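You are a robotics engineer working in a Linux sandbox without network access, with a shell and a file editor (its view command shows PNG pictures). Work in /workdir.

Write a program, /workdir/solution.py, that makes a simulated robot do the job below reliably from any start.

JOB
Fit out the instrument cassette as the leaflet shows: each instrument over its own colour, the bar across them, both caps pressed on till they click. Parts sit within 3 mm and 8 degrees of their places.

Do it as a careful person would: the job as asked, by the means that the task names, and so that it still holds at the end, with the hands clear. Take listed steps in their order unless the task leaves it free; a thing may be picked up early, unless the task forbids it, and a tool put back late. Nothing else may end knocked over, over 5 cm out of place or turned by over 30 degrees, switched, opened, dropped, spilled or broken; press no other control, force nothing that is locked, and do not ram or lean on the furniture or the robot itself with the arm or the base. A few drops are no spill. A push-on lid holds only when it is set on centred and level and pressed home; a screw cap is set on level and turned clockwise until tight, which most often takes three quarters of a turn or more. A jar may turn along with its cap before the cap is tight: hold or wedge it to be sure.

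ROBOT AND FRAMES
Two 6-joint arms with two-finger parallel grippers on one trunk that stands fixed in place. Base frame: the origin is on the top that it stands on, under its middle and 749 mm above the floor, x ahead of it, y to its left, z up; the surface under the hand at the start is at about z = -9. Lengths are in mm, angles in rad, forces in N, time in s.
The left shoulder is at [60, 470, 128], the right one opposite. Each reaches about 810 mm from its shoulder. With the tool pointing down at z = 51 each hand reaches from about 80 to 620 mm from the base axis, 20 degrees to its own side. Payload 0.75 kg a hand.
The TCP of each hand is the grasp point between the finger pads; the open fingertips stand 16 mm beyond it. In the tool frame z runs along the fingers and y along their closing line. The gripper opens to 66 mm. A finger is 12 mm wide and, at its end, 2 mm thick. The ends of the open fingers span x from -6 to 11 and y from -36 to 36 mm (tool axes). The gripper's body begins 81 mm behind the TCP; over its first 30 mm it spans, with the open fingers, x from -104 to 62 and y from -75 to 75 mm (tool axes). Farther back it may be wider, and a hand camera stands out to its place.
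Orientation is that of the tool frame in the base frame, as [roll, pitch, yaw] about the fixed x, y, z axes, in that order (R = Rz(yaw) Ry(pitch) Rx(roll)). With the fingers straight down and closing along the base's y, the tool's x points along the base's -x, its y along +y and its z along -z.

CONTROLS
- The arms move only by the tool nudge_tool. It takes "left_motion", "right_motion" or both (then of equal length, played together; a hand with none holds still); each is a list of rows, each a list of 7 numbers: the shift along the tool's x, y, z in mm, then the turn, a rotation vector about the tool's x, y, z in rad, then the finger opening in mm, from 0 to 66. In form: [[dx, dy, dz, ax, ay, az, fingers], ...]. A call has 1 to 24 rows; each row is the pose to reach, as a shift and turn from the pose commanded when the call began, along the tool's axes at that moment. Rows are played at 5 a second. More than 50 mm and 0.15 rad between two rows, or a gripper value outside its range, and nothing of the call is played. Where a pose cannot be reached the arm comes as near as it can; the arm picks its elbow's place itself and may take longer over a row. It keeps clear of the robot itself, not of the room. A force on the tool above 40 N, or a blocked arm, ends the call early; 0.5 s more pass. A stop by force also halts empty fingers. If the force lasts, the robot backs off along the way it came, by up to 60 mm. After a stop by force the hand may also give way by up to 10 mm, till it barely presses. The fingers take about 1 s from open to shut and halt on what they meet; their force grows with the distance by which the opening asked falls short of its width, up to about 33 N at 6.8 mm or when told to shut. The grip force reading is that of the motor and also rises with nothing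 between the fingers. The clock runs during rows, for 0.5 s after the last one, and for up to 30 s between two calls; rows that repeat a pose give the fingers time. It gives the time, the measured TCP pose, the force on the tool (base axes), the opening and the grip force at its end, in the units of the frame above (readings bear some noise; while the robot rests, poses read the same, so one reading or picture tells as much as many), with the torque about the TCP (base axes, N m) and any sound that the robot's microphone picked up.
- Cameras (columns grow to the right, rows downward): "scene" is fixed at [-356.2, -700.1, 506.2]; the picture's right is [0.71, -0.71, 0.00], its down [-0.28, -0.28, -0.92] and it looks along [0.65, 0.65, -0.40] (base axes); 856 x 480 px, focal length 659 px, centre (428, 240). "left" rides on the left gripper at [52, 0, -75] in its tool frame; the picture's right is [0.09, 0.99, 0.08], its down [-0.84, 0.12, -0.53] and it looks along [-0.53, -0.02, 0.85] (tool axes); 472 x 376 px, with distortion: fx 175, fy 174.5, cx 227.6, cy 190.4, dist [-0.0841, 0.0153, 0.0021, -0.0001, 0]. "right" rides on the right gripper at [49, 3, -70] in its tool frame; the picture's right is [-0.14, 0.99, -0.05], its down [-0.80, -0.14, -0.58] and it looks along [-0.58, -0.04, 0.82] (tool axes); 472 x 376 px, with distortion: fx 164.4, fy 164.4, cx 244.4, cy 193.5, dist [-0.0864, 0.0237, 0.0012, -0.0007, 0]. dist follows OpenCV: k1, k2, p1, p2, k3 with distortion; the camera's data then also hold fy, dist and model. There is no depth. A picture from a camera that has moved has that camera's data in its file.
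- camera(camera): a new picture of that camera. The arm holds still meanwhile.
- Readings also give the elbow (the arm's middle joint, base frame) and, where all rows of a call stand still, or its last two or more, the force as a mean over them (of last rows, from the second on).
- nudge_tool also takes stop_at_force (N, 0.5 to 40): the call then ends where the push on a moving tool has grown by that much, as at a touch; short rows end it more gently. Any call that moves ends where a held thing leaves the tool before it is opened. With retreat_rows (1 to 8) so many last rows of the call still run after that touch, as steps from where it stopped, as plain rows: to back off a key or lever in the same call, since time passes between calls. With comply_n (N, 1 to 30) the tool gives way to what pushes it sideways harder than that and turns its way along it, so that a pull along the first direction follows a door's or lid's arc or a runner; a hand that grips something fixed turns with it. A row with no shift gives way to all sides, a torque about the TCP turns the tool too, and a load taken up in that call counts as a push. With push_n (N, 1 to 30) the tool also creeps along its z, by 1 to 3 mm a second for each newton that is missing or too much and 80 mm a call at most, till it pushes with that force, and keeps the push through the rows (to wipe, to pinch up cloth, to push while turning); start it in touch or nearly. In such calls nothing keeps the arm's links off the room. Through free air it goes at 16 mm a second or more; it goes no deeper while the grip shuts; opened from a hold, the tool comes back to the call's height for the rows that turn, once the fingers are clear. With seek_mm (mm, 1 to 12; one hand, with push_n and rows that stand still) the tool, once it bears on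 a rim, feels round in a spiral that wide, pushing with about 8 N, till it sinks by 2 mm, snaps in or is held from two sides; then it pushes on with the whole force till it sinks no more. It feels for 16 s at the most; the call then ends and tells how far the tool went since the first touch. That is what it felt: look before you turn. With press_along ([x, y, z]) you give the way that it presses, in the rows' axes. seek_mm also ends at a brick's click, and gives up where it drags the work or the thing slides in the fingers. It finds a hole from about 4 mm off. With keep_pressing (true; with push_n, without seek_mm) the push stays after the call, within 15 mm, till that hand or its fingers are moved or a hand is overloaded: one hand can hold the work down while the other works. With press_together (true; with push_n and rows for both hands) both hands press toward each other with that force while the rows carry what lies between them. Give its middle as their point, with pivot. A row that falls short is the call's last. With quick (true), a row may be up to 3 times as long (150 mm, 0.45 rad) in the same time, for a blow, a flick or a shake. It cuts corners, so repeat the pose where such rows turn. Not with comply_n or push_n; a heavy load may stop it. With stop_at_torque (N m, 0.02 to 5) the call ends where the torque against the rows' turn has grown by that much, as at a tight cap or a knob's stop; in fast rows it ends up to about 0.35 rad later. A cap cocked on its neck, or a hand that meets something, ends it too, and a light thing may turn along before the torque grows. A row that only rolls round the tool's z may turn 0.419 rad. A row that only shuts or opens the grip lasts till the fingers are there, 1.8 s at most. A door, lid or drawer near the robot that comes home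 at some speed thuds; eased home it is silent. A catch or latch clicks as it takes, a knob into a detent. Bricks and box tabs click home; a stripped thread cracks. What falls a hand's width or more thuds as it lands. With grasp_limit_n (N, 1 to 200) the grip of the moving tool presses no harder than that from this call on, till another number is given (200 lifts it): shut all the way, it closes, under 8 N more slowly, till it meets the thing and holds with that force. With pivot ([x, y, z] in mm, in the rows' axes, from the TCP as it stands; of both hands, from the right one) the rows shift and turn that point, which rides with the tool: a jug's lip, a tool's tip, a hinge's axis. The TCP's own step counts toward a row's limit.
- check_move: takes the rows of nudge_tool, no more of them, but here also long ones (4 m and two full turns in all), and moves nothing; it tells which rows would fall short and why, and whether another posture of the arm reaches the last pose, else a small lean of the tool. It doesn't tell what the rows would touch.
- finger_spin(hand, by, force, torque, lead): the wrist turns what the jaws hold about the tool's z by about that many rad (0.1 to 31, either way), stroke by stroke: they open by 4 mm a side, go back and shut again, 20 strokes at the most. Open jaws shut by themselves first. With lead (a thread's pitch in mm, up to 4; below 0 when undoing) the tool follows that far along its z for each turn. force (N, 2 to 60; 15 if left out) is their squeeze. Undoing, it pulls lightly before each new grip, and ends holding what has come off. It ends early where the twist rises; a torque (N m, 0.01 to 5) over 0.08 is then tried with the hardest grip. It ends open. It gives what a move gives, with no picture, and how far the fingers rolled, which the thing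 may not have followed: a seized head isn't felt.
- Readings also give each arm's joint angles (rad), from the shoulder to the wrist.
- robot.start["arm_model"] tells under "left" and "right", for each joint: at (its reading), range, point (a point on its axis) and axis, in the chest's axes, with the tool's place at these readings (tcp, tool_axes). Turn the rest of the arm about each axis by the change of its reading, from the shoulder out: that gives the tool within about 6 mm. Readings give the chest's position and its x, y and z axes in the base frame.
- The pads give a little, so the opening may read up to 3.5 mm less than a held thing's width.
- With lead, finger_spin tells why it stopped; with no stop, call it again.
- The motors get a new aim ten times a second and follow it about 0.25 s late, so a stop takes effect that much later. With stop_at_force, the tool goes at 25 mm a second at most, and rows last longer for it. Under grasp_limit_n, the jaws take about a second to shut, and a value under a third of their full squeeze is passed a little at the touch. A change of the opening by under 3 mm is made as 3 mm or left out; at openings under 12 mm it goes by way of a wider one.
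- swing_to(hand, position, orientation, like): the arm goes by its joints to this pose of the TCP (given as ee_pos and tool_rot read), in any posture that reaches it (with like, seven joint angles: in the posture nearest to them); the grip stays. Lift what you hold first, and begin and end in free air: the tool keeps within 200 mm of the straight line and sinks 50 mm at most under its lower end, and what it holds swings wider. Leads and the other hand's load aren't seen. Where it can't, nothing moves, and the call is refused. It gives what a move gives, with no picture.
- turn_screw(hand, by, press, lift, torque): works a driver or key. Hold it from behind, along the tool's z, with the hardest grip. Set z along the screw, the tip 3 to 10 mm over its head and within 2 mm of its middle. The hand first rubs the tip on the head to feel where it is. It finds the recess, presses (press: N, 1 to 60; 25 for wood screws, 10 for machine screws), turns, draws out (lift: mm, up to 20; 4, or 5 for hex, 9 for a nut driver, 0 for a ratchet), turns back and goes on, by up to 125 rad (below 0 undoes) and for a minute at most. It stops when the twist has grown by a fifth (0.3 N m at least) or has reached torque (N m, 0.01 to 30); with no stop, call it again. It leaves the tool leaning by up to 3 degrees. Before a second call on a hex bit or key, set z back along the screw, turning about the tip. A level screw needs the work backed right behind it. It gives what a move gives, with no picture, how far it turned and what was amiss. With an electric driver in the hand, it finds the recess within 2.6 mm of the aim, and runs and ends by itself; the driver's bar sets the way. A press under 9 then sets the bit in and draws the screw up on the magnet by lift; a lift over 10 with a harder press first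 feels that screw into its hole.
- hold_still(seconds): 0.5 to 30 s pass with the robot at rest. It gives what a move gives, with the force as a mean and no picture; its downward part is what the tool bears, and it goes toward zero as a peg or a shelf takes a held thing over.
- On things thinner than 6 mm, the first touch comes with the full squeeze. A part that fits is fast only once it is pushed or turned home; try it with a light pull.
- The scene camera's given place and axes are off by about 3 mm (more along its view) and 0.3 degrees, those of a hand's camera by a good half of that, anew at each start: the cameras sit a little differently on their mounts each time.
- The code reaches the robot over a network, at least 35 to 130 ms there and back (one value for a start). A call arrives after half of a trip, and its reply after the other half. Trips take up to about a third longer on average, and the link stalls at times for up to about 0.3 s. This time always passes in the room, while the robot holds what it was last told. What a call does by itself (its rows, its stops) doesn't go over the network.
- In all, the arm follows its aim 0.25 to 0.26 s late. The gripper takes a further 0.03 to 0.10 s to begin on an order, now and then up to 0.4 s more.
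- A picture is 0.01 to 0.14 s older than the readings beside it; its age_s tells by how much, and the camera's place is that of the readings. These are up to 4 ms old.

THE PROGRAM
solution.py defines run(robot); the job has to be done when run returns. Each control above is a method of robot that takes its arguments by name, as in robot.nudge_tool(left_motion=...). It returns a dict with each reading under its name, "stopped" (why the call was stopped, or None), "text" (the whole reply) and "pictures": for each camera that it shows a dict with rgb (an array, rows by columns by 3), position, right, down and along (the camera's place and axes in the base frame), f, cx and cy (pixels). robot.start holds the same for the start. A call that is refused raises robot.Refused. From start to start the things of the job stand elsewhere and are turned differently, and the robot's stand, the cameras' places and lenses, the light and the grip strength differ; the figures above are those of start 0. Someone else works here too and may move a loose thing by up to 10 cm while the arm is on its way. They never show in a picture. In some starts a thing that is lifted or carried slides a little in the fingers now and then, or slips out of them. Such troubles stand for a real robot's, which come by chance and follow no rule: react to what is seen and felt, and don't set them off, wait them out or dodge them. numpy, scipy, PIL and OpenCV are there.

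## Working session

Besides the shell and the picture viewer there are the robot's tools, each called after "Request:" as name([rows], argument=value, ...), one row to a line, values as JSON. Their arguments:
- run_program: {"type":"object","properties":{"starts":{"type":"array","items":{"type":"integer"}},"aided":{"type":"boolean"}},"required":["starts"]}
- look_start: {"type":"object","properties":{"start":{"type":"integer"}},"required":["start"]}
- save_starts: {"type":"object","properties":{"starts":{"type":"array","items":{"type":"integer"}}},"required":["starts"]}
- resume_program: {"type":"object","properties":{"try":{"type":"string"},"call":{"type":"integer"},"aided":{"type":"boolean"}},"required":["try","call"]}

Start 0 reads:
time_s: 0.0
left_ee_pos: [334.3, 116.2, 201.4]
left_tool_rot: [3.133, -0.007, -3.141]
left_force: [-0.1, -0.8, 0.5]
left_moment: [0.06, 0.01, 0.03]
left_gripper_width: 66.0
left_grasp_force: 0.1
left_joint angles: [0.911, 0.316, 0.0, 1.232, 0.0, 1.606, 0.911]
left_elbow: [152.0, 350.9, 394.9]
right_ee_pos: [302.7, -184.1, 253.2]
right_tool_rot: [-3.131, -0.009, -3.142]
right_force: [0.3, -0.6, 0.5]
right_moment: [-0.01, -0.03, -0.01]
right_gripper_width: 66.0
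right_grasp_force: 0.1
right_joint angles: [0.866, 0.066, 0.0, 1.407, 0.0, 1.682, 0.866]
right_elbow: [111.0, -409.9, 423.0]
chest position: [-0.0, -0.1, 128.2]
chest axes: [[1.0, -0.0001, 0.0], [0.0001, 1.0, 0.0], [0.0, 0.0, 1.0]]
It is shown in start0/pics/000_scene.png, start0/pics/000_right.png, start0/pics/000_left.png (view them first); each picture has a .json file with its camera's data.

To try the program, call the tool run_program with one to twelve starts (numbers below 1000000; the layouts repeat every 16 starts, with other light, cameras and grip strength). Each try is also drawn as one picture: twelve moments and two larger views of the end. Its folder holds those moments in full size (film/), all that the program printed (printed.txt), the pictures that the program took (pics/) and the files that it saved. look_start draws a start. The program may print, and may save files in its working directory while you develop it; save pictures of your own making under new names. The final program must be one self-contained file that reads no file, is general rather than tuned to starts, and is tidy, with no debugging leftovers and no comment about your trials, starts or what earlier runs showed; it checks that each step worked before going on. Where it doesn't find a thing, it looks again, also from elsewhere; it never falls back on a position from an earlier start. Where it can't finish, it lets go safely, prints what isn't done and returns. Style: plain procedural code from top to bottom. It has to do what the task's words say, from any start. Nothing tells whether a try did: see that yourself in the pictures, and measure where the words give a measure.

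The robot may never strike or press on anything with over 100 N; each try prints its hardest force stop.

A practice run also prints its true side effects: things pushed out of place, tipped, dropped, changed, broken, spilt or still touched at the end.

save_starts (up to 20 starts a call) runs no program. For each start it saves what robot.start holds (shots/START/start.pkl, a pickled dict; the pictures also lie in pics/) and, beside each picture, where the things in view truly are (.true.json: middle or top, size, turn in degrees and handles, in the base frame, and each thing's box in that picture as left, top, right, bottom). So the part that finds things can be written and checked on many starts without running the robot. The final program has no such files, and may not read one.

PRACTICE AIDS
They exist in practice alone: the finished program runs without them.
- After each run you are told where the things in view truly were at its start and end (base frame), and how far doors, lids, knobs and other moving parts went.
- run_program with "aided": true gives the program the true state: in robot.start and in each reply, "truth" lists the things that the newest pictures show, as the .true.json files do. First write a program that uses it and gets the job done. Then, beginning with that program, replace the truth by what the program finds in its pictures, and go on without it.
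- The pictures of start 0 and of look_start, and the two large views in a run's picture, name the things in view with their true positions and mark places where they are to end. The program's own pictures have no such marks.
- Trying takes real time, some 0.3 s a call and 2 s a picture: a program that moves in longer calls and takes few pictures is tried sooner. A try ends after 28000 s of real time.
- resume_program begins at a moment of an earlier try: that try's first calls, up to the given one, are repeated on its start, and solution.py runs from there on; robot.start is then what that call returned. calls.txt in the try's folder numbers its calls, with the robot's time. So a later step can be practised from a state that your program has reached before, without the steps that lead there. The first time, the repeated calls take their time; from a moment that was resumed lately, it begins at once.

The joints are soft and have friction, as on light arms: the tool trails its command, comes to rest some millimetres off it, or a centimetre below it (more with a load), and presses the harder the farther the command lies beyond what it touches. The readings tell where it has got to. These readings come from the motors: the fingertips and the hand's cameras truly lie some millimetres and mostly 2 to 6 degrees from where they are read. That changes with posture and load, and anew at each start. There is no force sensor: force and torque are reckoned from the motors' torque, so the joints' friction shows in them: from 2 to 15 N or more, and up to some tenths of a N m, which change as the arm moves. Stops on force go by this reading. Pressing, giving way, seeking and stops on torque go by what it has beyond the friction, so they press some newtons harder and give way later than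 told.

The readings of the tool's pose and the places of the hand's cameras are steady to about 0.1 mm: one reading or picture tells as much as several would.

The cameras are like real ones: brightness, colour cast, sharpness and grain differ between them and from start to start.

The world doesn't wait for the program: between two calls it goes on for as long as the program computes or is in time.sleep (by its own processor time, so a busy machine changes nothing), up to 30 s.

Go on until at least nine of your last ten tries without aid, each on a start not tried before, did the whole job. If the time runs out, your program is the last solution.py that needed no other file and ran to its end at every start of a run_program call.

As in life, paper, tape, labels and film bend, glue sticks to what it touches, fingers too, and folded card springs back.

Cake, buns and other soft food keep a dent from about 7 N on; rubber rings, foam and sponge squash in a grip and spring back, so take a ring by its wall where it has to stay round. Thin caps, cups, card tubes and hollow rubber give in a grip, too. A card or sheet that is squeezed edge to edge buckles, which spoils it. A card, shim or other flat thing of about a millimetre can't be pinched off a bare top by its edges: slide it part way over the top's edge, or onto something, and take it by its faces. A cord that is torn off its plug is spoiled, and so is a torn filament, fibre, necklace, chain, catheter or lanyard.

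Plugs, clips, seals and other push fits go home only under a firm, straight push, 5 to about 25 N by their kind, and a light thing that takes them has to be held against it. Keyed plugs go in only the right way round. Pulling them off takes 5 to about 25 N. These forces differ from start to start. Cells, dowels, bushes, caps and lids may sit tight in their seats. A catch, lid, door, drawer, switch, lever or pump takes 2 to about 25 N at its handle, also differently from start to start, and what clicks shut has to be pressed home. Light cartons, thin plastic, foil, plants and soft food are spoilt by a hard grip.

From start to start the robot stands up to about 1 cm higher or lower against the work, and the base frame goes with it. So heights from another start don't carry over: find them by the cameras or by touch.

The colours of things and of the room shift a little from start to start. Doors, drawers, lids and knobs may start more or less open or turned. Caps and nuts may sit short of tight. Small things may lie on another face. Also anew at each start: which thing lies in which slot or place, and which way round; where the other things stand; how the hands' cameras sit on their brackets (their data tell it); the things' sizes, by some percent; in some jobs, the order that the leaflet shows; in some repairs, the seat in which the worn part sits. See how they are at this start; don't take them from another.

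```bash
cd /workdir; ls -laR . | head -50; cat start0/pics/*.json; nproc; python3 -c "import cv2, scipy, numpy; print(cv2.__version__, scipy.__version__, numpy.__version__)"
```

```text
.:
total 16
drwxr-xr-x  4 agent agent 4096 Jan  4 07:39 .
drwxr-xr-x 22 root  root  4096 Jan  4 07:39 ..
drwxr-xr-x  2 agent agent 4096 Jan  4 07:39 pics
drwxr-xr-x  3 agent agent 4096 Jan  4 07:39 start0

./pics:
total 8
drwxr-xr-x 2 agent agent 4096 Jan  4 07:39 .
drwxr-xr-x 4 agent agent 4096 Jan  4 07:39 ..

./start0:
total 12
drwxr-xr-x 3 agent agent 4096 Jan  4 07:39 .
drwxr-xr-x 4 agent agent 4096 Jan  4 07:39 ..
drwxr-xr-x 2 agent agent 4096 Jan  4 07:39 pics

./start0/pics:
total 1116
drwxr-xr-x 2 agent agent   4096 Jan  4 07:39 .
drwxr-xr-x 3 agent agent   4096 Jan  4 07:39 ..
-rw-r--r-- 1 agent agent    275 Jan  1  1970 000_left.json
-rw-r--r-- 1 agent agent 240052 Jan  1  1970 000_left.png
-rw-r--r-- 1 agent agent    274 Jan  1  1970 000_right.json
-rw-r--r-- 1 agent agent 254826 Jan  1  1970 000_right.png
-rw-r--r-- 1 agent agent    196 Jan  1  1970 000_scene.json
-rw-r--r-- 1 agent agent 619917 Jan  1  1970 000_scene.png
{"position": [282.8, 115.3, 278.0], "right": [-0.0915, 0.9934, -0.0693], "down": [0.8457, 0.1143, 0.5214], "along": [0.526, -0.0109, -0.8505], "f": 175.0, "cx": 227.6, "cy": 190.4, "fy": 174.5, "dist": [-0.0841, 0.0153, 0.0021, -0.0001, 0], "model": "radial", "age_s": 0.053}{"position": [254.9, -180.4, 323.0], "right": [0.1373, 0.99, 0.0341], "down": [0.8107, -0.1321, 0.5704], "along": [0.5692, -0.0507, -0.8206], "f": 164.4, "cx": 244.4, "cy": 193.5, "fy": 164.4, "dist": [-0.0864, 0.0237, 0.0012, -0.0007, 0], "model": "radial", "age_s": 0.042}{"position": [-356.2, -700.1, 506.2], "right": [0.7052, -0.709, 0.0], "down": [-0.2833, -0.2818, -0.9167], "along":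 [0.6499, 0.6464, -0.3996], "f": 659.4, "cx": 428.0, "cy": 240.0, "age_s": 0.055}2
4.12.0 1.16.1 2.3.5
```

View /workdir/start0/pics/000_scene.png

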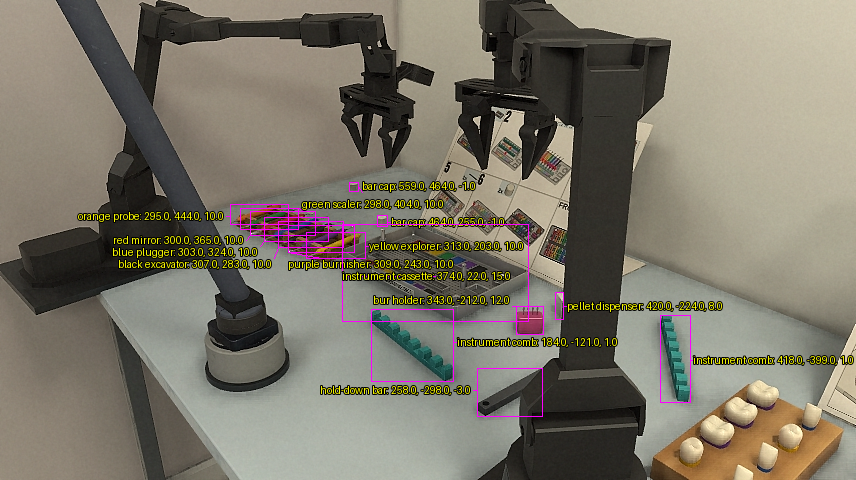

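View /workdir/start0/pics/000_right.png

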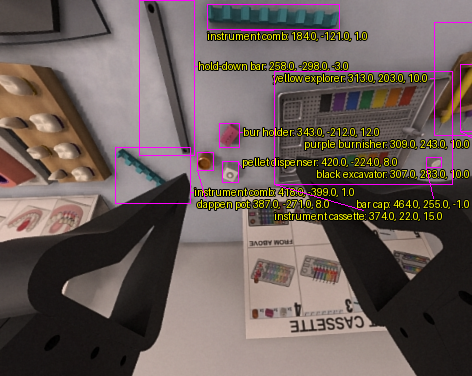

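View /workdir/start0/pics/000_left.png

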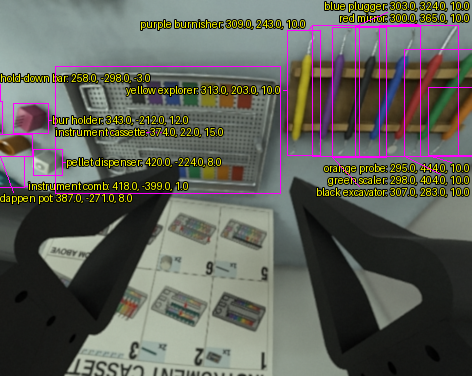

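Request:
save_starts(starts=[0,1,2,3,4,5,6,7,8,9,10,11,12,13,14,15])

```text
shots/0: start.pkl, pics/000_scene.true.json, pics/000_right.true.json, pics/000_left.true.json
shots/1: start.pkl, pics/000_scene.true.json, pics/000_right.true.json, pics/000_left.true.json
shots/2: start.pkl, pics/000_scene.true.json, pics/000_right.true.json, pics/000_left.true.json
shots/3: start.pkl, pics/000_scene.true.json, pics/000_right.true.json, pics/000_left.true.json
shots/4: start.pkl, pics/000_scene.true.json, pics/000_right.true.json, pics/000_left.true.json
shots/5: start.pkl, pics/000_scene.true.json, pics/000_right.true.json, pics/000_left.true.json
shots/6: start.pkl, pics/000_scene.true.json, pics/000_right.true.json, pics/000_left.true.json
shots/7: start.pkl, pics/000_scene.true.json, pics/000_right.true.json, pics/000_left.true.json
shots/8: start.pkl, pics/000_scene.true.json, pics/000_right.true.json, pics/000_left.true.json
shots/9: start.pkl, pics/000_scene.true.json, pics/000_right.true.json, pics/000_left.true.json
shots/10: start.pkl, pics/000_scene.true.json, pics/000_right.true.json, pics/000_left.true.json
shots/11: start.pkl, pics/000_scene.true.json, pics/000_right.true.json, pics/000_left.true.json
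shots/12: start.pkl, pics/000_scene.true.json, pics/000_right.true.json, pics/000_left.true.json
shots/13: start.pkl, pics/000_scene.true.json, pics/000_right.true.json, pics/000_left.true.json
shots/14: start.pkl, pics/000_scene.true.json, pics/000_right.true.json, pics/000_left.true.json
shots/15: start.pkl, pics/000_scene.true.json, pics/000_right.true.json, pics/000_left.true.json
```

```bash
cd /workdir; ls -R shots/0; python3 -c "
import json,pickle
d=json.load(open('shots/0/pics/000_scene.true.json'))
print(type(d))
for t in (d if isinstance(d,list) else d.items()): print(t)
s=pickle.load(open('shots/0/start.pkl','rb'))
for k,v in s.items():
    if k!='pictures': print(k,':',v)
print({k:{kk:(vv if kk!='rgb' else vv.shape) for kk,vv in v.items()} for k,v in s['pictures'].items()})
"
```

```text
shots/0:
pics
start.pkl

shots/0/pics:
000_left.json
000_left.png
000_left.true.json
000_right.json
000_right.png
000_right.true.json
000_scene.json
000_scene.png
000_scene.true.json
<class 'dict'>
('time_s', 0.0)
('things', [{'name': 'instrument comb', 'centre': [418.0, -399.0, 1.0], 'size': [184.0, 13.0, 20.0], 'yaw': 33.0, 'tilt': 0, 'foot_top_z': [-9.0, 12.0], 'box': [660, 315, 690, 402]}, {'name': 'instrument comb', 'centre': [184.0, -121.0, 1.0], 'size': [184.0, 13.0, 20.0], 'yaw': -99.0, 'tilt': 0, 'foot_top_z': [-9.0, 12.0], 'box': [371, 309, 453, 381]}, {'name': 'red mirror', 'centre': [300.0, 365.0, 10.0], 'size': [15.0, 156.0, 11.0], 'yaw': -86.0, 'tilt': 0, 'foot_top_z': [5.0, 16.0], 'box': [250, 211, 315, 235]}, {'name': 'orange probe', 'centre': [295.0, 444.0, 10.0], 'size': [12.0, 155.0, 11.0], 'yaw': -86.0, 'tilt': 0, 'foot_top_z': [5.0, 16.0], 'box': [230, 204, 288, 224]}, {'name': 'yellow explorer', 'centre': [313.0, 203.0, 10.0], 'size': [11.0, 155.0, 11.0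], 'yaw': 94.0, 'tilt': 0, 'foot_top_z': [5.0, 16.0], 'box': [306, 232, 365, 258]}, {'name': 'green scaler', 'centre': [298.0, 404.0, 10.0], 'size': [11.0, 155.0, 11.0], 'yaw': -86.0, 'tilt': 0, 'foot_top_z': [5.0, 16.0], 'box': [240, 208, 298, 229]}, {'name': 'blue plugger', 'centre': [303.0, 324.0, 10.0], 'size': [11.0, 155.0, 11.0], 'yaw': -86.0, 'tilt': 0, 'foot_top_z': [5.0, 16.0], 'box': [264, 217, 328, 241]}, {'name': 'purple burnisher', 'centre': [309.0, 243.0, 10.0], 'size': [11.0, 155.0, 11.0], 'yaw': 94.0, 'tilt': 0, 'foot_top_z': [5.0, 16.0], 'box': [288, 225, 354, 252]}, {'name': 'black excavator', 'centre': [307.0, 283.0, 10.0], 'size': [11.0, 155.0, 11.0], 'yaw': -86.0, 'tilt': 0, 'foot_top_z': [5.0, 16.0], 'box': [278, 221, 343, 247]}, {'name': 'dappen pot', 'centre': [387.0, -271.0, 8.0], 'size': [29.0, 29.0, 33.0], 'yaw': 80.0, 'tilt': 0, 'foot_top_z': [-9.0, 24.0]}, {'name': 'bur holder', 'centre': [343.0, -212.0, 12.0], 'size': [36.0, 21.0, 40.0], 'yaw': -45.0, 'tilt': 0, 'foot_top_z': [-9.0, 32.0], 'box': [516, 306, 543, 334]}, {'name': 'pellet dispenser', 'centre': [420.0, -224.0, 8.0], 'size': [27.0, 27.0, 33.0], 'yaw': -36.0, 'tilt': 0, 'foot_top_z': [-9.0, 24.0], 'box': [555, 292, 563, 319]}, {'name': 'hold-down bar', 'centre': [258.0, -298.0, -3.0], 'size': [222.0, 15.0, 11.0], 'yaw': -6.0, 'tilt': 0, 'foot_top_z': [-9.0, 3.0], 'box': [477, 368, 542, 416]}, {'name': 'bar cap', 'centre': [559.0, 464.0, -1.0], 'size': [19.0, 19.0, 15.0], 'yaw': -169.0, 'tilt': 0, 'foot_top_z': [-9.0, 7.0], 'box': [349, 182, 358, 191]}, {'name': 'bar cap', 'centre': [464.0, 255.0, -1.0], 'size': [19.0, 19.0, 15.0], 'yaw': 51.0, 'tilt': 0, 'foot_top_z': [-9.0, 7.0], 'box': [377, 215, 387, 226]}, {'name': 'instrument cassette', 'centre': [374.0, 22.0, 15.0], 'size':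 [287.0, 178.0, 46.0], 'yaw': -91.0, 'tilt': 0, 'foot_top_z': [-9.0, 38.0], 'box': [342, 224, 528, 321]}])
stopped : None
text : time_s: 0.0
left_ee_pos: [334.3, 116.2, 201.4]
left_tool_rot: [3.133, -0.007, -3.141]
left_force: [-0.1, -0.8, 0.5]
left_moment: [0.06, 0.01, 0.03]
left_gripper_width: 66.0
left_grasp_force: 0.1
left_joint angles: [0.911, 0.316, 0.0, 1.232, 0.0, 1.606, 0.911]
left_elbow: [152.0, 350.9, 394.9]
right_ee_pos: [302.7, -184.1, 253.2]
right_tool_rot: [-3.131, -0.009, -3.142]
right_force: [0.3, -0.6, 0.5]
right_moment: [-0.01, -0.03, -0.01]
right_gripper_width: 66.0
right_grasp_force: 0.1
right_joint angles: [0.866, 0.066, 0.0, 1.407, 0.0, 1.682, 0.866]
right_elbow: [111.0, -409.9, 423.0]
chest position: [-0.0, -0.1, 128.2]
chest axes: [[1.0, -0.0001, 0.0], [0.0001, 1.0, 0.0], [0.0, 0.0, 1.0]]
time_s : 0.0
left_ee_pos : [334.3, 116.2, 201.4]
left_tool_rot : [3.133, -0.007, -3.141]
left_force : [-0.1, -0.8, 0.5]
left_moment : [0.06, 0.01, 0.03]
left_gripper_width : 66.0
left_grasp_force : 0.1
left_joint angles : [0.911, 0.316, 0.0, 1.232, 0.0, 1.606, 0.911]
left_elbow : [152.0, 350.9, 394.9]
right_ee_pos : [302.7, -184.1, 253.2]
right_tool_rot : [-3.131, -0.009, -3.142]
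right_force : [0.3, -0.6, 0.5]
right_moment : [-0.01, -0.03, -0.01]
right_gripper_width : 66.0
right_grasp_force : 0.1
right_joint angles : [0.866, 0.066, 0.0, 1.407, 0.0, 1.682, 0.866]
right_elbow : [111.0, -409.9, 423.0]
chest position : [-0.0, -0.1, 128.2]
chest axes : [[1.0, -0.0001, 0.0], [0.0001, 1.0, 0.0], [0.0, 0.0, 1.0]]
arm_model : {'left': {'at': [0.91141, 0.31643, 0.0, 1.23238, 0.0, 1.60483, 0.91159], 'range': [[-3.05433, 3.05433], [-1.81514, 1.22173], [0.0, 0.0], [0.03491, 3.10669], [-3.05433, 3.05433], [-1.8326, 2.19911], [-3.05433, 3.05433]], 'point': [[60.0, 470.0, -48.0], [60.0, 470.0, 0.0], [60.0, 470.0, 0.0], [151.9, 351.5, 266.6], [274.3, 193.4, 271.0], [335.6, 114.4, 273.2], [334.8, 115.4, 168.5]], 'axis': [[0.0, 0.0, -1.0], [0.7904, 0.6126, 0.0], [0.0, 0.0, 0.0], [0.7904, 0.6126, 0.0], [-0.6124, 0.7902, -0.0219], [0.7904, 0.6126, -0.0001], [0.0075, -0.0095, 0.9999]], 'slides': [False, False, False, False, False, False, False], 'tcp': [334.2, 116.3, 73.5], 'tool_axes': [[-1.0, -0.0009, 0.0067], [-0.0009, 1.0, 0.0095], [-0.0067, 0.0095, -0.9999]]}, 'right': {'at': [0.86638, 0.0665, 0.0, 1.40639, 0.00035, 1.68337, 0.86586], 'range': [[-3.05433, 3.05433], [-1.81514, 1.22173], [0.0, 0.0], [0.03491, 3.10669], [-3.05433, 3.05433], [-1.8326, 2.19911], [-3.05433, 3.05433]], 'point': [[60.0, -470.0, -48.0], [60.0, -470.0, 0.0], [60.0, -470.0, 0.0], [111.4, -409.6, 295.4], [240.3, -257.9, 315.0], [304.7, -182.1, 324.8], [303.7, -183.2, 220.0]], 'axis': [[0.0, 0.0, 1.0], [-0.762, 0.6476, 0.0], [0.0, 0.0, 0.0], [-0.762, 0.6476, 0.0], [0.6445, 0.7583, 0.0978], [-0.762, 0.6476, 0.0004], [-0.0098, -0.0108, -0.9999]], 'slides': [False, False, False, False, False, False, False], 'tcp': [302.9, -184.2, 125.0], 'tool_axes': [[-1.0, 0.0004, 0.009], [0.0003, 0.9999, -0.0108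], [-0.009, -0.0108, -0.9999]]}}
{'scene': {'position': array([-356.2, -700.1,  506.2]), 'right': array([ 0.7052, -0.709 ,  0.    ]), 'down': array([-0.2833, -0.2818, -0.9167]), 'along': array([ 0.6499,  0.6464, -0.3996]), 'f': 659.4, 'cx': 428.0, 'cy': 240.0, 'age_s': 0.055, 'rgb': (480, 856, 3)}, 'right': {'position': array([ 254.9, -180.4,  323. ]), 'right': array([0.1373, 0.99  , 0.0341]), 'down': array([ 0.8107, -0.1321,  0.5704]), 'along': array([ 0.5692, -0.0507, -0.8206]), 'f': 164.4, 'cx': 244.4, 'cy': 193.5, 'fy': 164.4, 'dist': array([-0.0864,  0.0237,  0.0012, -0.0007,  0.    ]), 'model': 'radial', 'age_s': 0.042, 'rgb': (376, 472, 3)}, 'left': {'position': array([282.8, 115.3, 278. ]), 'right': array([-0.0915,  0.9934, -0.0693]), 'down': array([0.8457, 0.1143, 0.5214]), 'along': array([ 0.526 , -0.0109, -0.8505]), 'f': 175.0, 'cx': 227.6, 'cy': 190.4, 'fy': 174.5, 'dist': array([-0.0841,  0.0153,  0.0021, -0.0001,  0.    ]), 'model': 'radial', 'age_s': 0.053, 'rgb': (376, 472, 3)}}
```

```bash
cd /workdir; mkdir -p v; python3 -c "
import cv2,numpy as np
for g in range(4):
    ims=[cv2.imread(f'shots/{i}/pics/000_scene.png') for i in range(4*g,4*g+4)]
    cv2.imwrite(f'v/sc{g}.png',np.vstack([np.hstack(ims[:2]),np.hstack(ims[2:])]))
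im=cv2.imread('shots/0/pics/000_scene.png')
cv2.imwrite('v/a.png',cv2.resize(im[100:440,200:720],None,fx=3,fy=3,interpolation=cv2.INTER_CUBIC))
"
python3 -c "
import json
for i in range(16):
    T={}
    for c in ['scene','left','right']:
        d=json.load(open(f'/workdir/shots/{i}/pics/000_{c}.true.json'))
        for t in d['things']:
            T[(t['name'],tuple(t['centre']))]=t
    print('---',i)
    for k in sorted(T):
        t=T[k]; print('  ',t['name'],t['centre'],t['size'],t['yaw'],t['tilt'],t['foot_top_z'],[ (k,v) for k,v in t.items() if k not in ('name','centre','size','yaw','tilt','foot_top_z','box')] or '')
" | sed 's/\.0//g' | head -72
```

```text
--- 0
   bar cap [464, 255, -1] [19, 19, 15] 51 0 [-9, 7] 
   bar cap [559, 464, -1] [19, 19, 15] -169 0 [-9, 7] 
   black excavator [307, 283, 10] [11, 155, 11] -86 0 [5, 16] 
   blue plugger [303, 324, 10] [11, 155, 11] -86 0 [5, 16] 
   bur holder [343, -212, 12] [36, 21, 40] -45 0 [-9, 32] 
   dappen pot [387, -271, 8] [29, 29, 33] 80 0 [-9, 24] 
   green scaler [298, 404, 10] [11, 155, 11] -86 0 [5, 16] 
   hold-down bar [258, -298, -3] [222, 15, 11] -6 0 [-9, 3] 
   instrument cassette [374, 22, 15] [287, 178, 46] -91 0 [-9, 38] 
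   instrument comb [184, -121, 1] [184, 13, 20] -99 0 [-9, 12] 
   instrument comb [418, -399, 1] [184, 13, 20] 33 0 [-9, 12] 
   orange probe [295, 444, 10] [12, 155, 11] -86 0 [5, 16] 
   pellet dispenser [420, -224, 8] [27, 27, 33] -36 0 [-9, 24] 
   purple burnisher [309, 243, 10] [11, 155, 11] 94 0 [5, 16] 
   red mirror [300, 365, 10] [15, 156, 11] -86 0 [5, 16] 
   yellow explorer [313, 203, 10] [11, 155, 11] 94 0 [5, 16] 
--- 1
   bar cap [142, 579, -2] [19, 19, 16] 1 0 [-10, 6] 
   bar cap [385, 607, -2] [19, 19, 16] 96 0 [-10, 6] 
   black excavator [278, 458, 10] [11, 161, 11] -89 0 [4, 16] 
   blue plugger [279, 416, 10] [11, 161, 11] -89 0 [4, 16] 
   bur holder [69, -224, 11] [38, 22, 42] -45 0 [-10, 32] 
   dappen pot [146, -39, 7] [30, 30, 34] 90 0 [-10, 24] 
   green scaler [281, 332, 10] [11, 161, 11] -89 0 [4, 16] 
   hold-down bar [210, -107, -4] [230, 16, 12] 12 0 [-10, 2] 
   instrument comb [97, 139, 1] [190, 14, 21] 24 0 [-10, 11] 
   instrument comb [210, -183, 1] [190, 14, 21] 34 0 [-10, 11] 
   model premolar [395, -491, 20] [20, 22, 47] -84 0 [-4, 43] 
   orange probe [276, 540, 10] [13, 161, 11] -89 0 [4, 16] 
   pellet dispenser [304, -250, 7] [28, 28, 34] -59 0 [-10, 24] 
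   purple burnisher [281, 375, 10] [11, 161, 11] -89 0 [4, 16] 
   red mirror [276, 499, 10] [16, 162, 11] -89 0 [4, 16] 
   yellow explorer [283, 292, 10] [11, 161, 11] 91 0 [4, 16] 
--- 2
   bar cap [89, 336, 0] [18, 18, 15] 89 0 [-7, 8] 
   black excavator [247, 414, 11] [11, 150, 11] -117 0 [6, 17] 
   blue plugger [317, 552, 11] [11, 150, 11] -117 0 [6, 17] 
   bur holder [341, -72, 12] [35, 20, 39] 3 0 [-7, 32] 
   dappen pot [251, -105, 9] [28, 28, 31] -64 0 [-7, 24] 
   green scaler [300, 517, 11] [11, 150, 11] -116 0 [6, 17] 
   hold-down bar [285, -215, -2] [214, 15, 11] -3 0 [-7, 4] 
   instrument comb [148, 90, 3] [177, 13, 19] -80 0 [-7, 12] 
   instrument comb [503, -174, 3] [177, 13, 19] -137 0 [-7, 12] 
   model incisor [346, -478, 25] [17, 19, 53] -84 0 [-1, 51] 
   model premolar [398, -472, 24] [21, 24, 49] -84 0 [-1, 48] 
   orange probe [335, 586, 11] [12, 150, 11] -117 0 [6, 17] 
   pellet dispenser [339, -149, 9] [26, 26, 31] 19 0 [-7, 24] 
   purple burnisher [282, 483, 11] [11, 150, 11] -117 0 [6, 17] 
   red mirror [265, 448, 11] [15, 151, 11] -117 0 [6, 17] 
   yellow explorer [230, 379, 11] [11, 150, 11] 63 0 [6, 17] 
--- 3
   bar cap [225, 218, 6] [19, 19, 16] -88 0 [-2, 14] 
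   bar cap [497, 35, 6] [19, 19, 16] -37 0 [-2, 14] 
   black excavator [282, 347, 18] [11, 158, 11] -109 0 [12, 23] 
   blue plugger [336, 502, 18] [11, 158, 11] -109 0 [12, 23] 
   bur holder [165, -204, 19] [37, 21, 41] 17 0 [-2, 39] 
   dappen pot [176, -133, 15] [29, 29, 33] 163 0 [-2, 32] 
   green scaler [309, 424, 18] [11, 158, 11] -109 0 [12, 23] 
   hold-down bar [390, -278, 4] [226, 16, 12] -11 0 [-2, 10] 
   instrument cassette [358, 60, 22] [292, 181, 47] -92 0 [-2, 45] 
   instrument comb [175, -315, 9] [187, 14, 20] 2 0 [-2, 19] 
   instrument comb [351, -366, 9] [187, 14, 20] -177 0 [-2, 19] 
   orange probe [350, 540, 18] [12, 158, 11] -109 0 [12, 23] 
   pellet dispenser [393, -183, 15] [27, 27, 33] 41 0 [-2, 32] 
   purple burnisher [322, 464, 18] [11, 158, 11] -109 0 [12, 23] 
   red mirror [318, 378, 17] [16, 159, 11] -112 2 [9, 26] 
   yellow explorer [270, 309, 18] [11, 158, 11] 71 0 [12, 23] 
--- 4
   bar cap [402, 309, 6] [19, 19, 15] 106 0 [-1, 14] 
   bar cap [521, 540, 6] [19, 19, 15] 24 0 [-1, 14] 
   black excavator [305, 482, 18] [11, 156, 11] -109 0 [12, 23] Exception ignored on flushing sys.stdout:
BrokenPipeError: [Errno 32] Broken pipe
```

View /workdir/v/sc0.png

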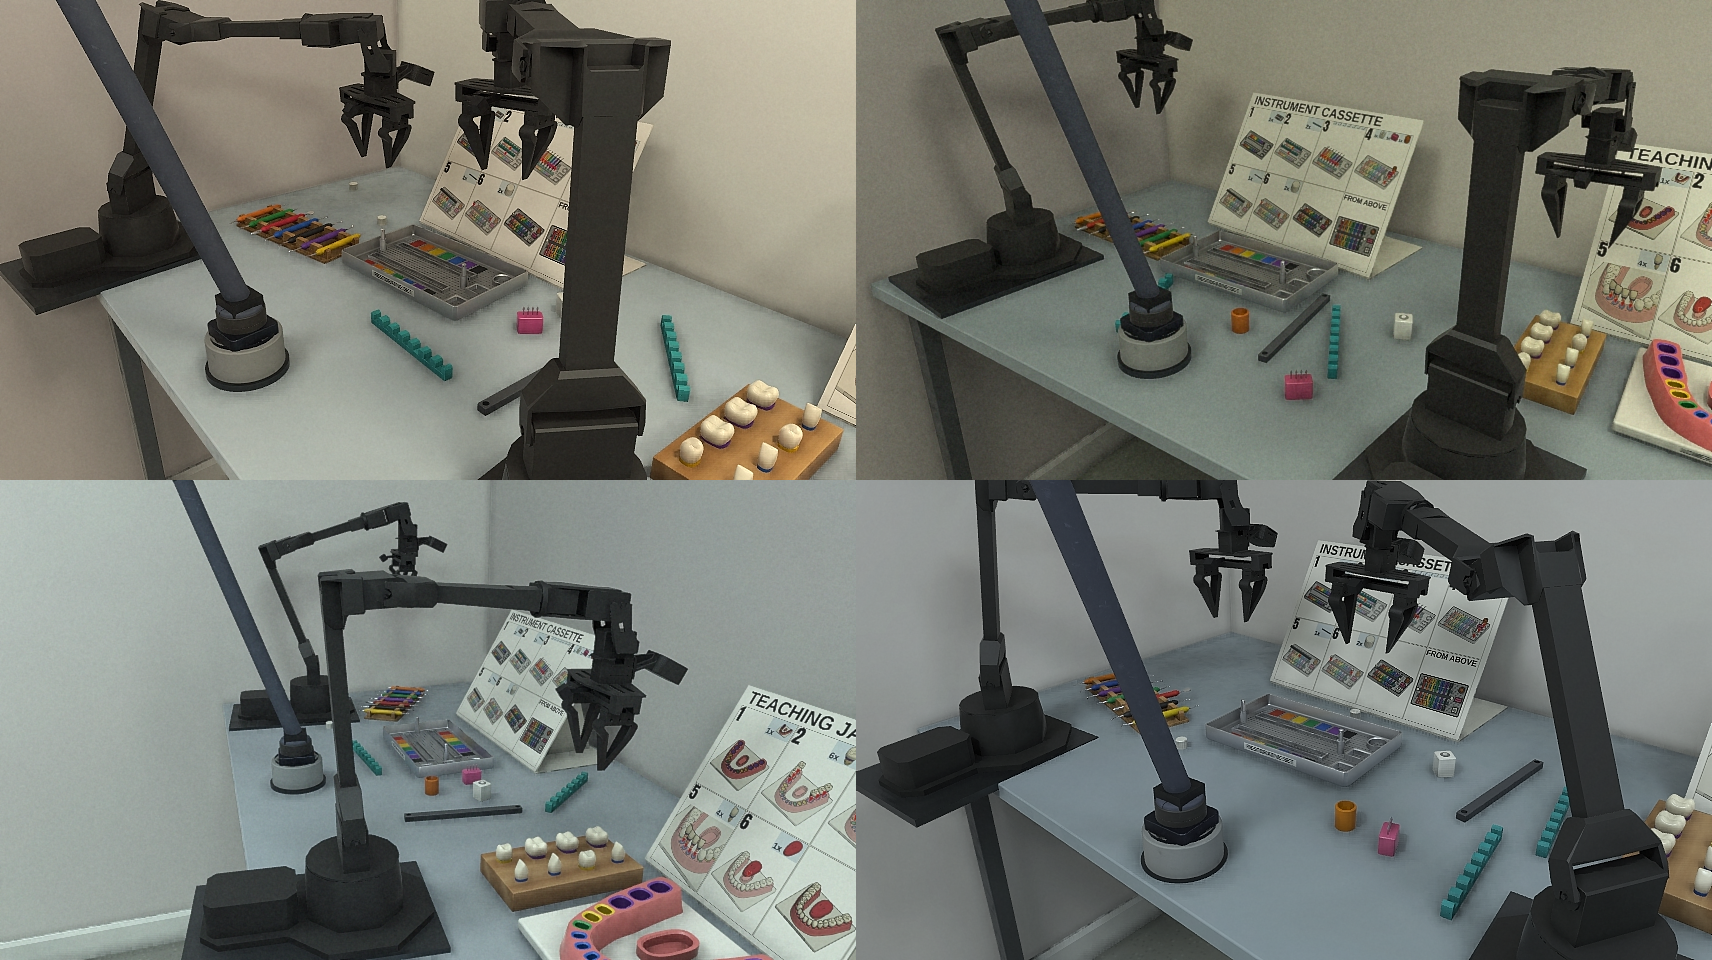

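View /workdir/v/a.png

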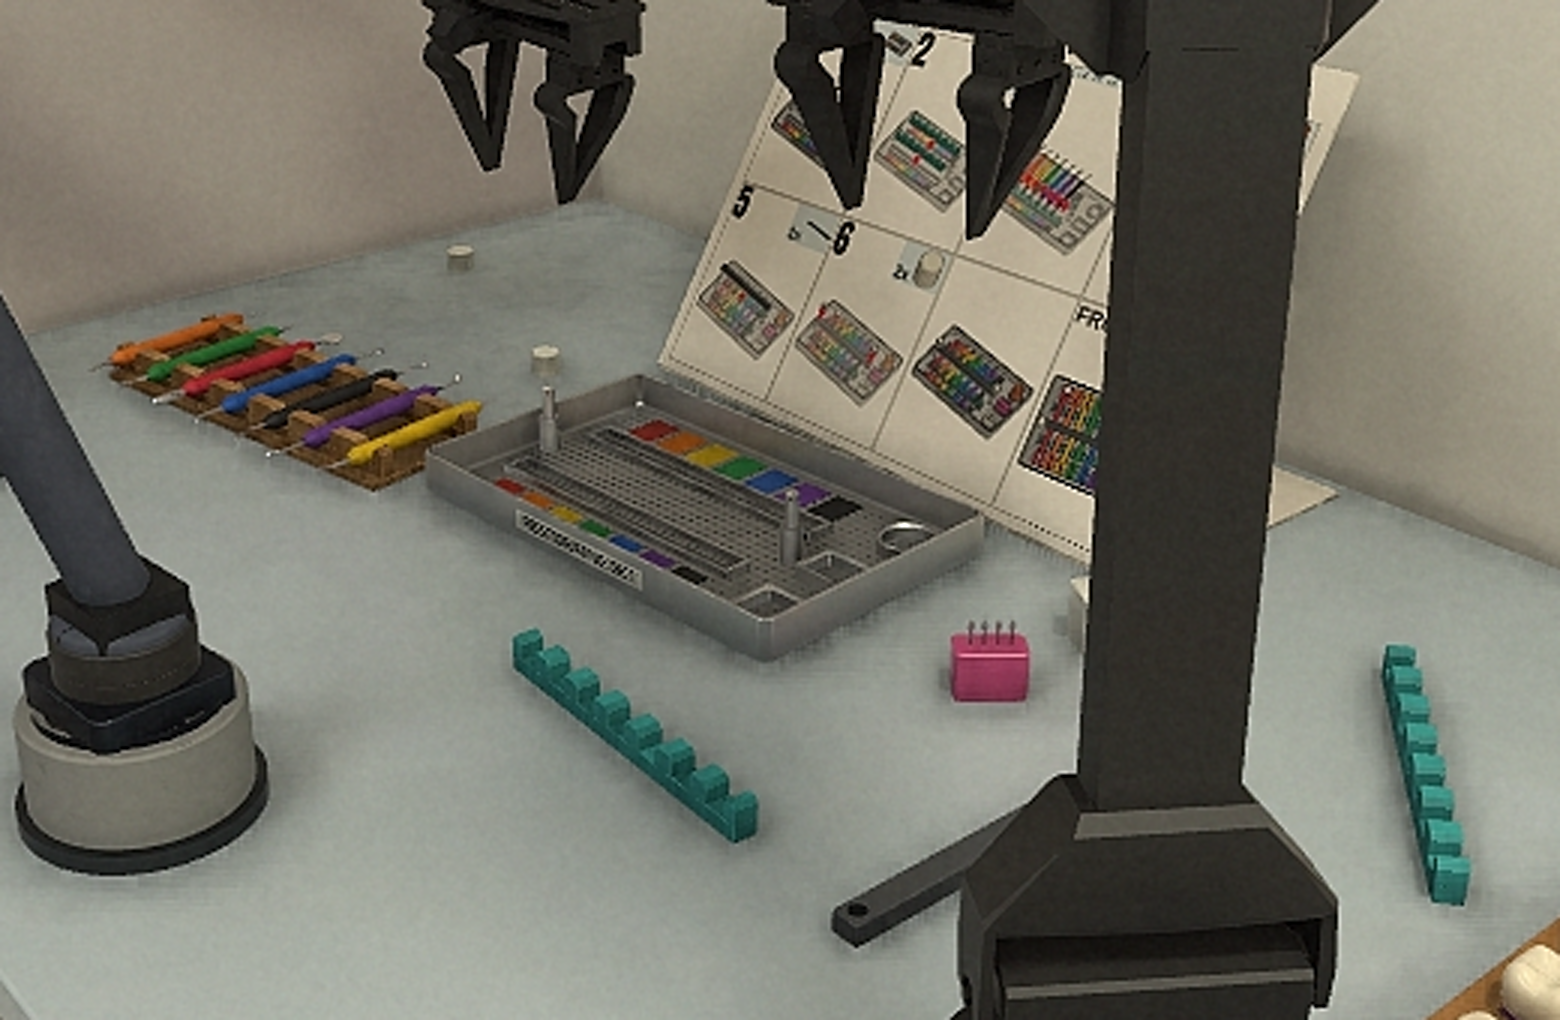

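View /workdir/v/sc1.png

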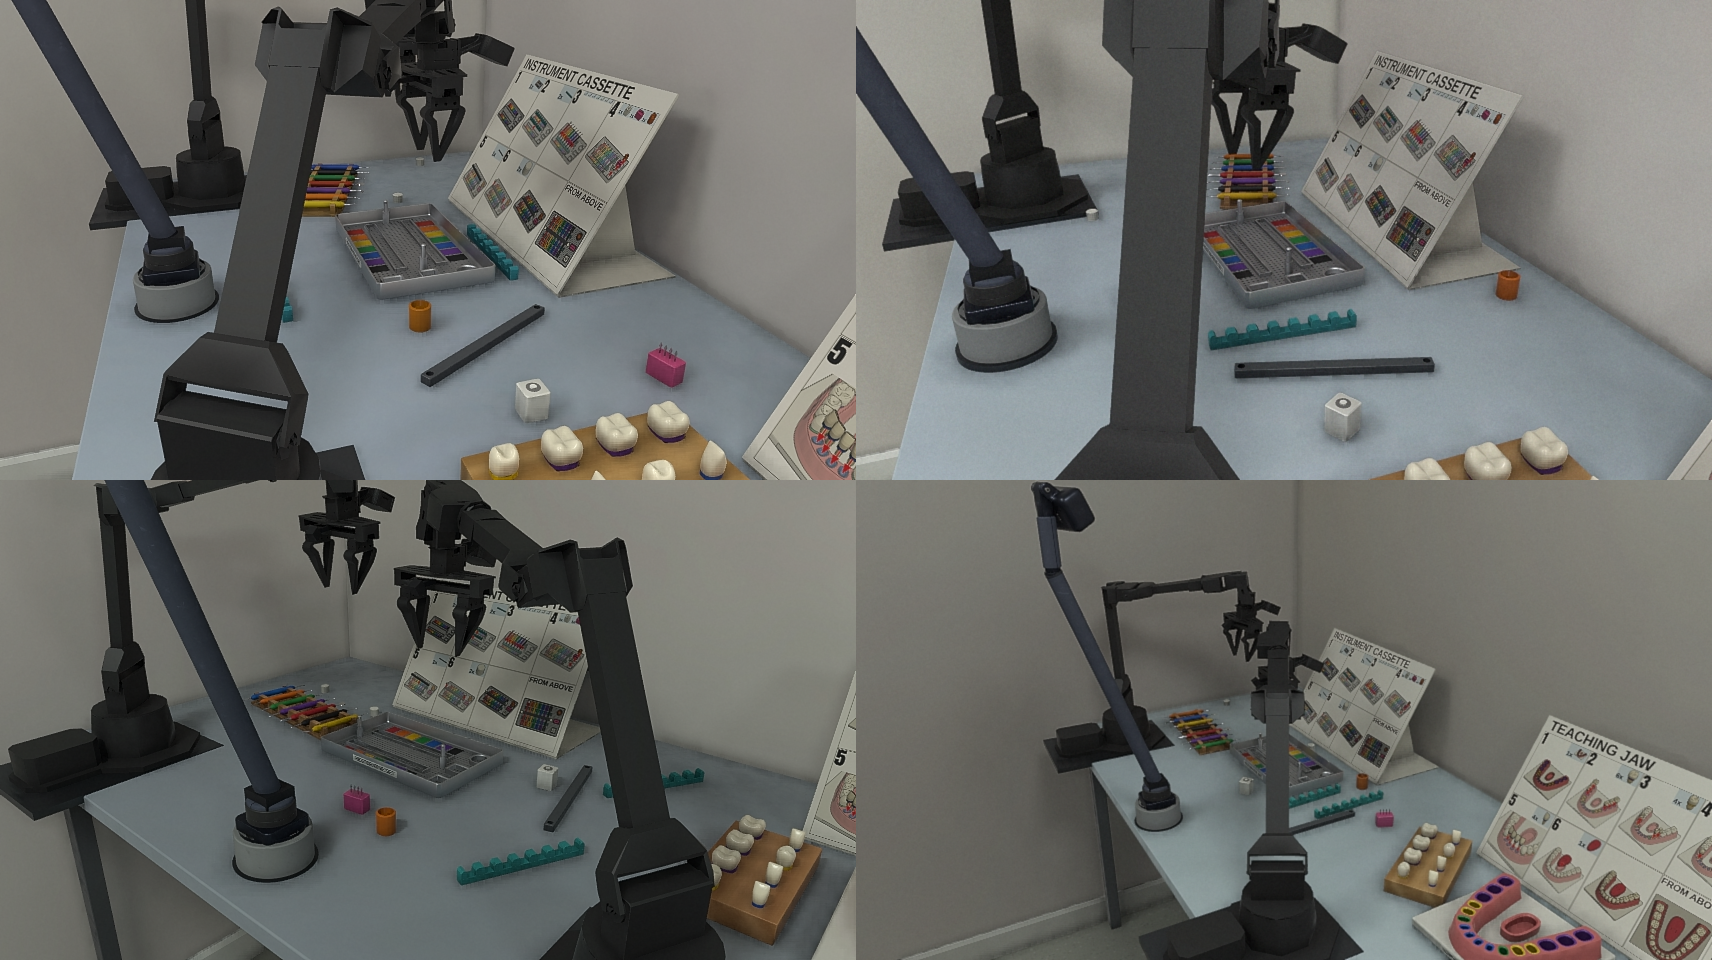

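View /workdir/v/sc2.png

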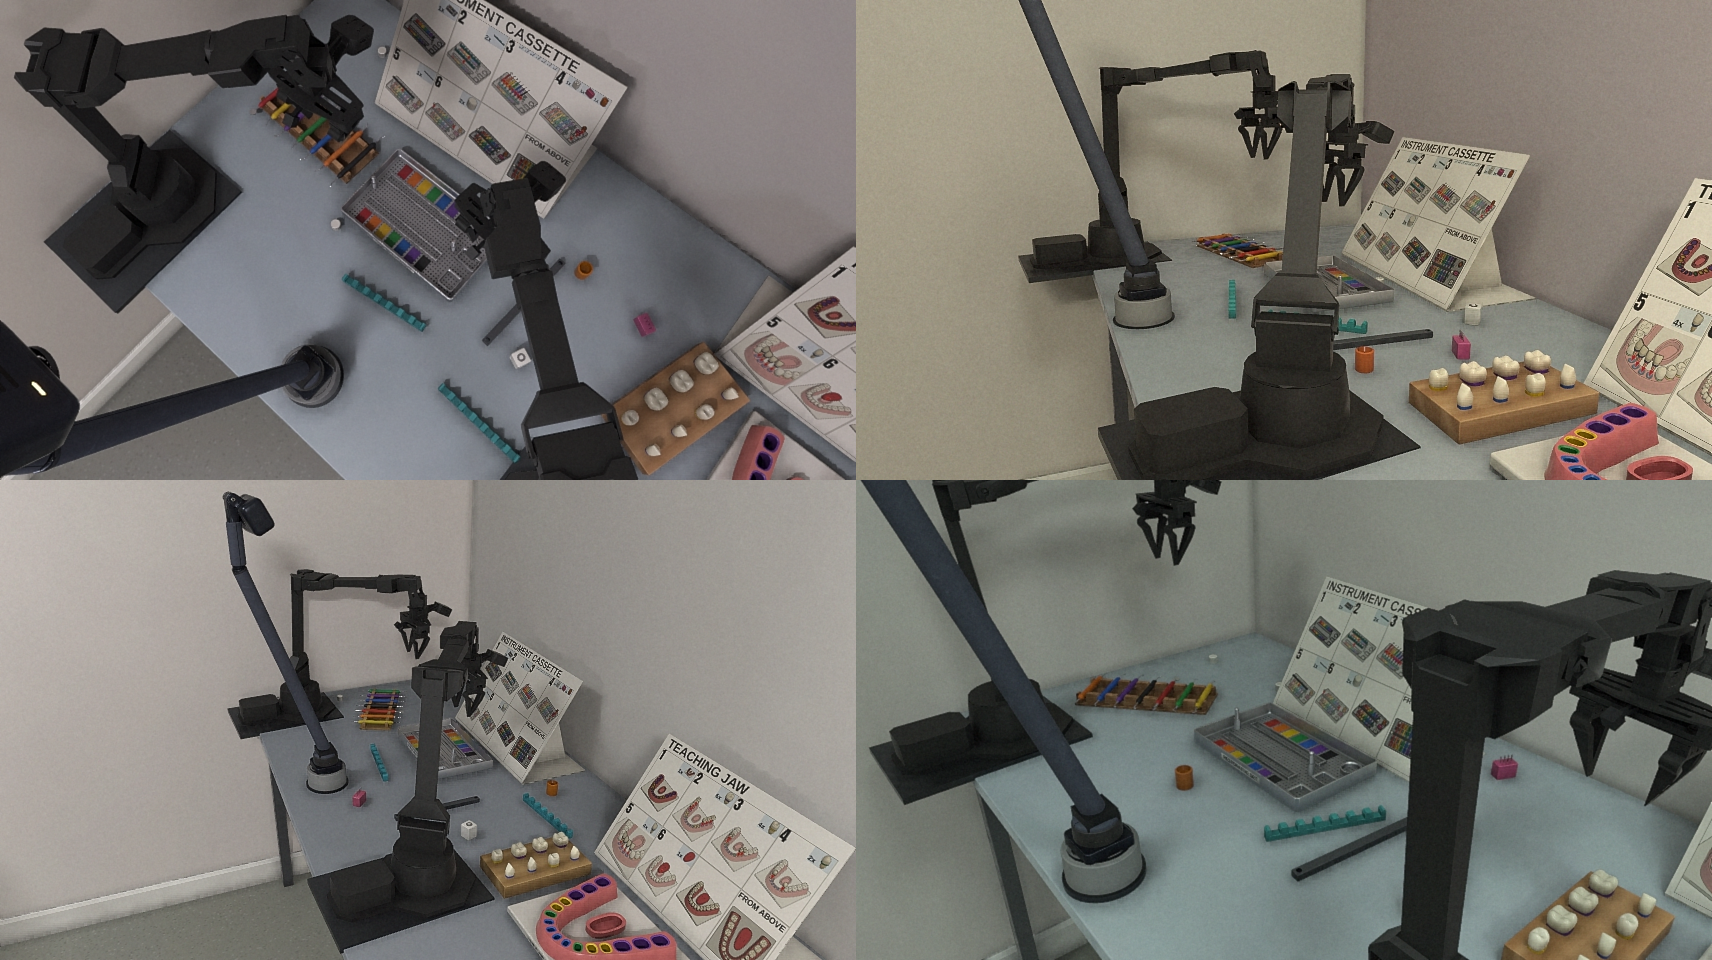

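View /workdir/v/sc3.png

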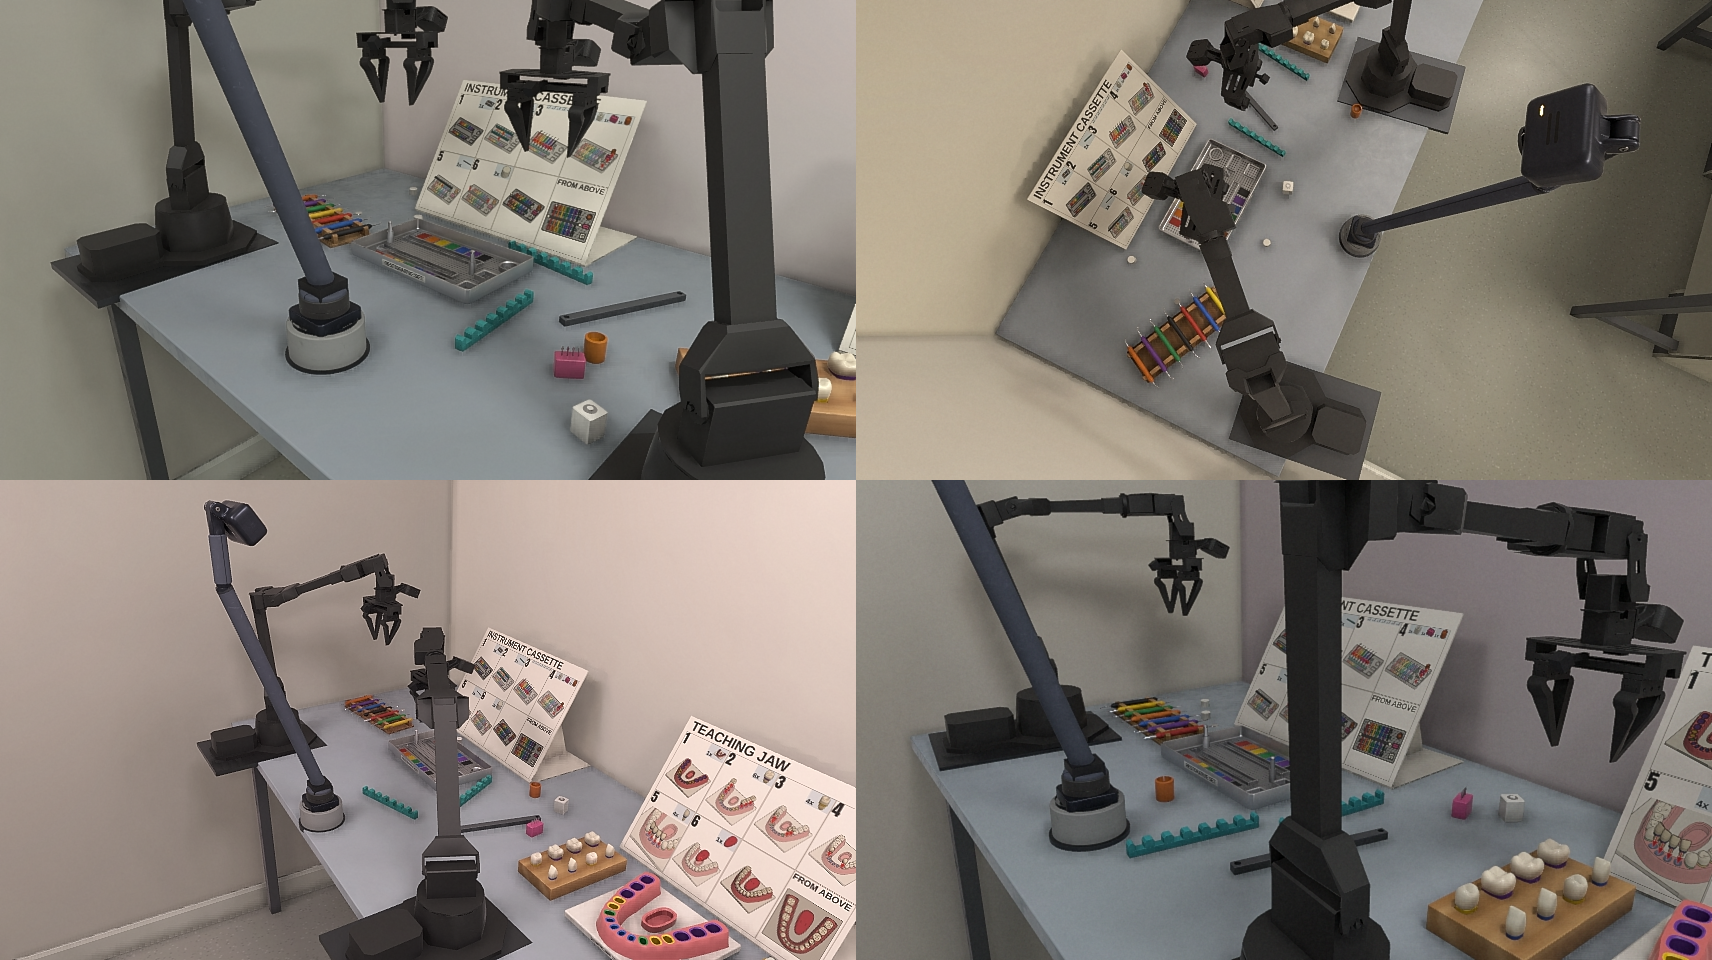

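Request:
look_start(start=3)

```text
time_s: 0.0
left_ee_pos: [361.4, 210.4, 209.3]
left_tool_rot: [3.134, -0.011, 3.14]
left_force: [0.7, 0.4, 0.4]
left_moment: [-0.01, -0.01, -0.02]
left_gripper_width: 66.0
left_grasp_force: 0.0
left_joint angles: [0.71, 0.138, 0.0, 1.461, 0.002, 1.557, 0.709]
left_elbow: [136.1, 405.0, 417.2]
right_ee_pos: [348.3, -65.0, 208.2]
right_tool_rot: [-3.131, -0.007, -3.14]
right_force: [0.1, 0.2, -1.3]
right_moment: [0.06, 0.01, 0.0]
right_gripper_width: 66.0
right_grasp_force: 0.1
right_joint angles: [0.951, 0.536, 0.0, 0.86, 0.0, 1.759, 0.949]
right_elbow: [177.8, -304.2, 355.9]
chest position: [-0.0, -0.0, 128.1]
chest axes: [[1.0, -0.0001, 0.0], [0.0001, 1.0, 0.0], [0.0, 0.0, 1.0]]
pictures: runs/002_start3/pics/000_scene.png, runs/002_start3/pics/000_right.png, runs/002_start3/pics/000_left.png
```

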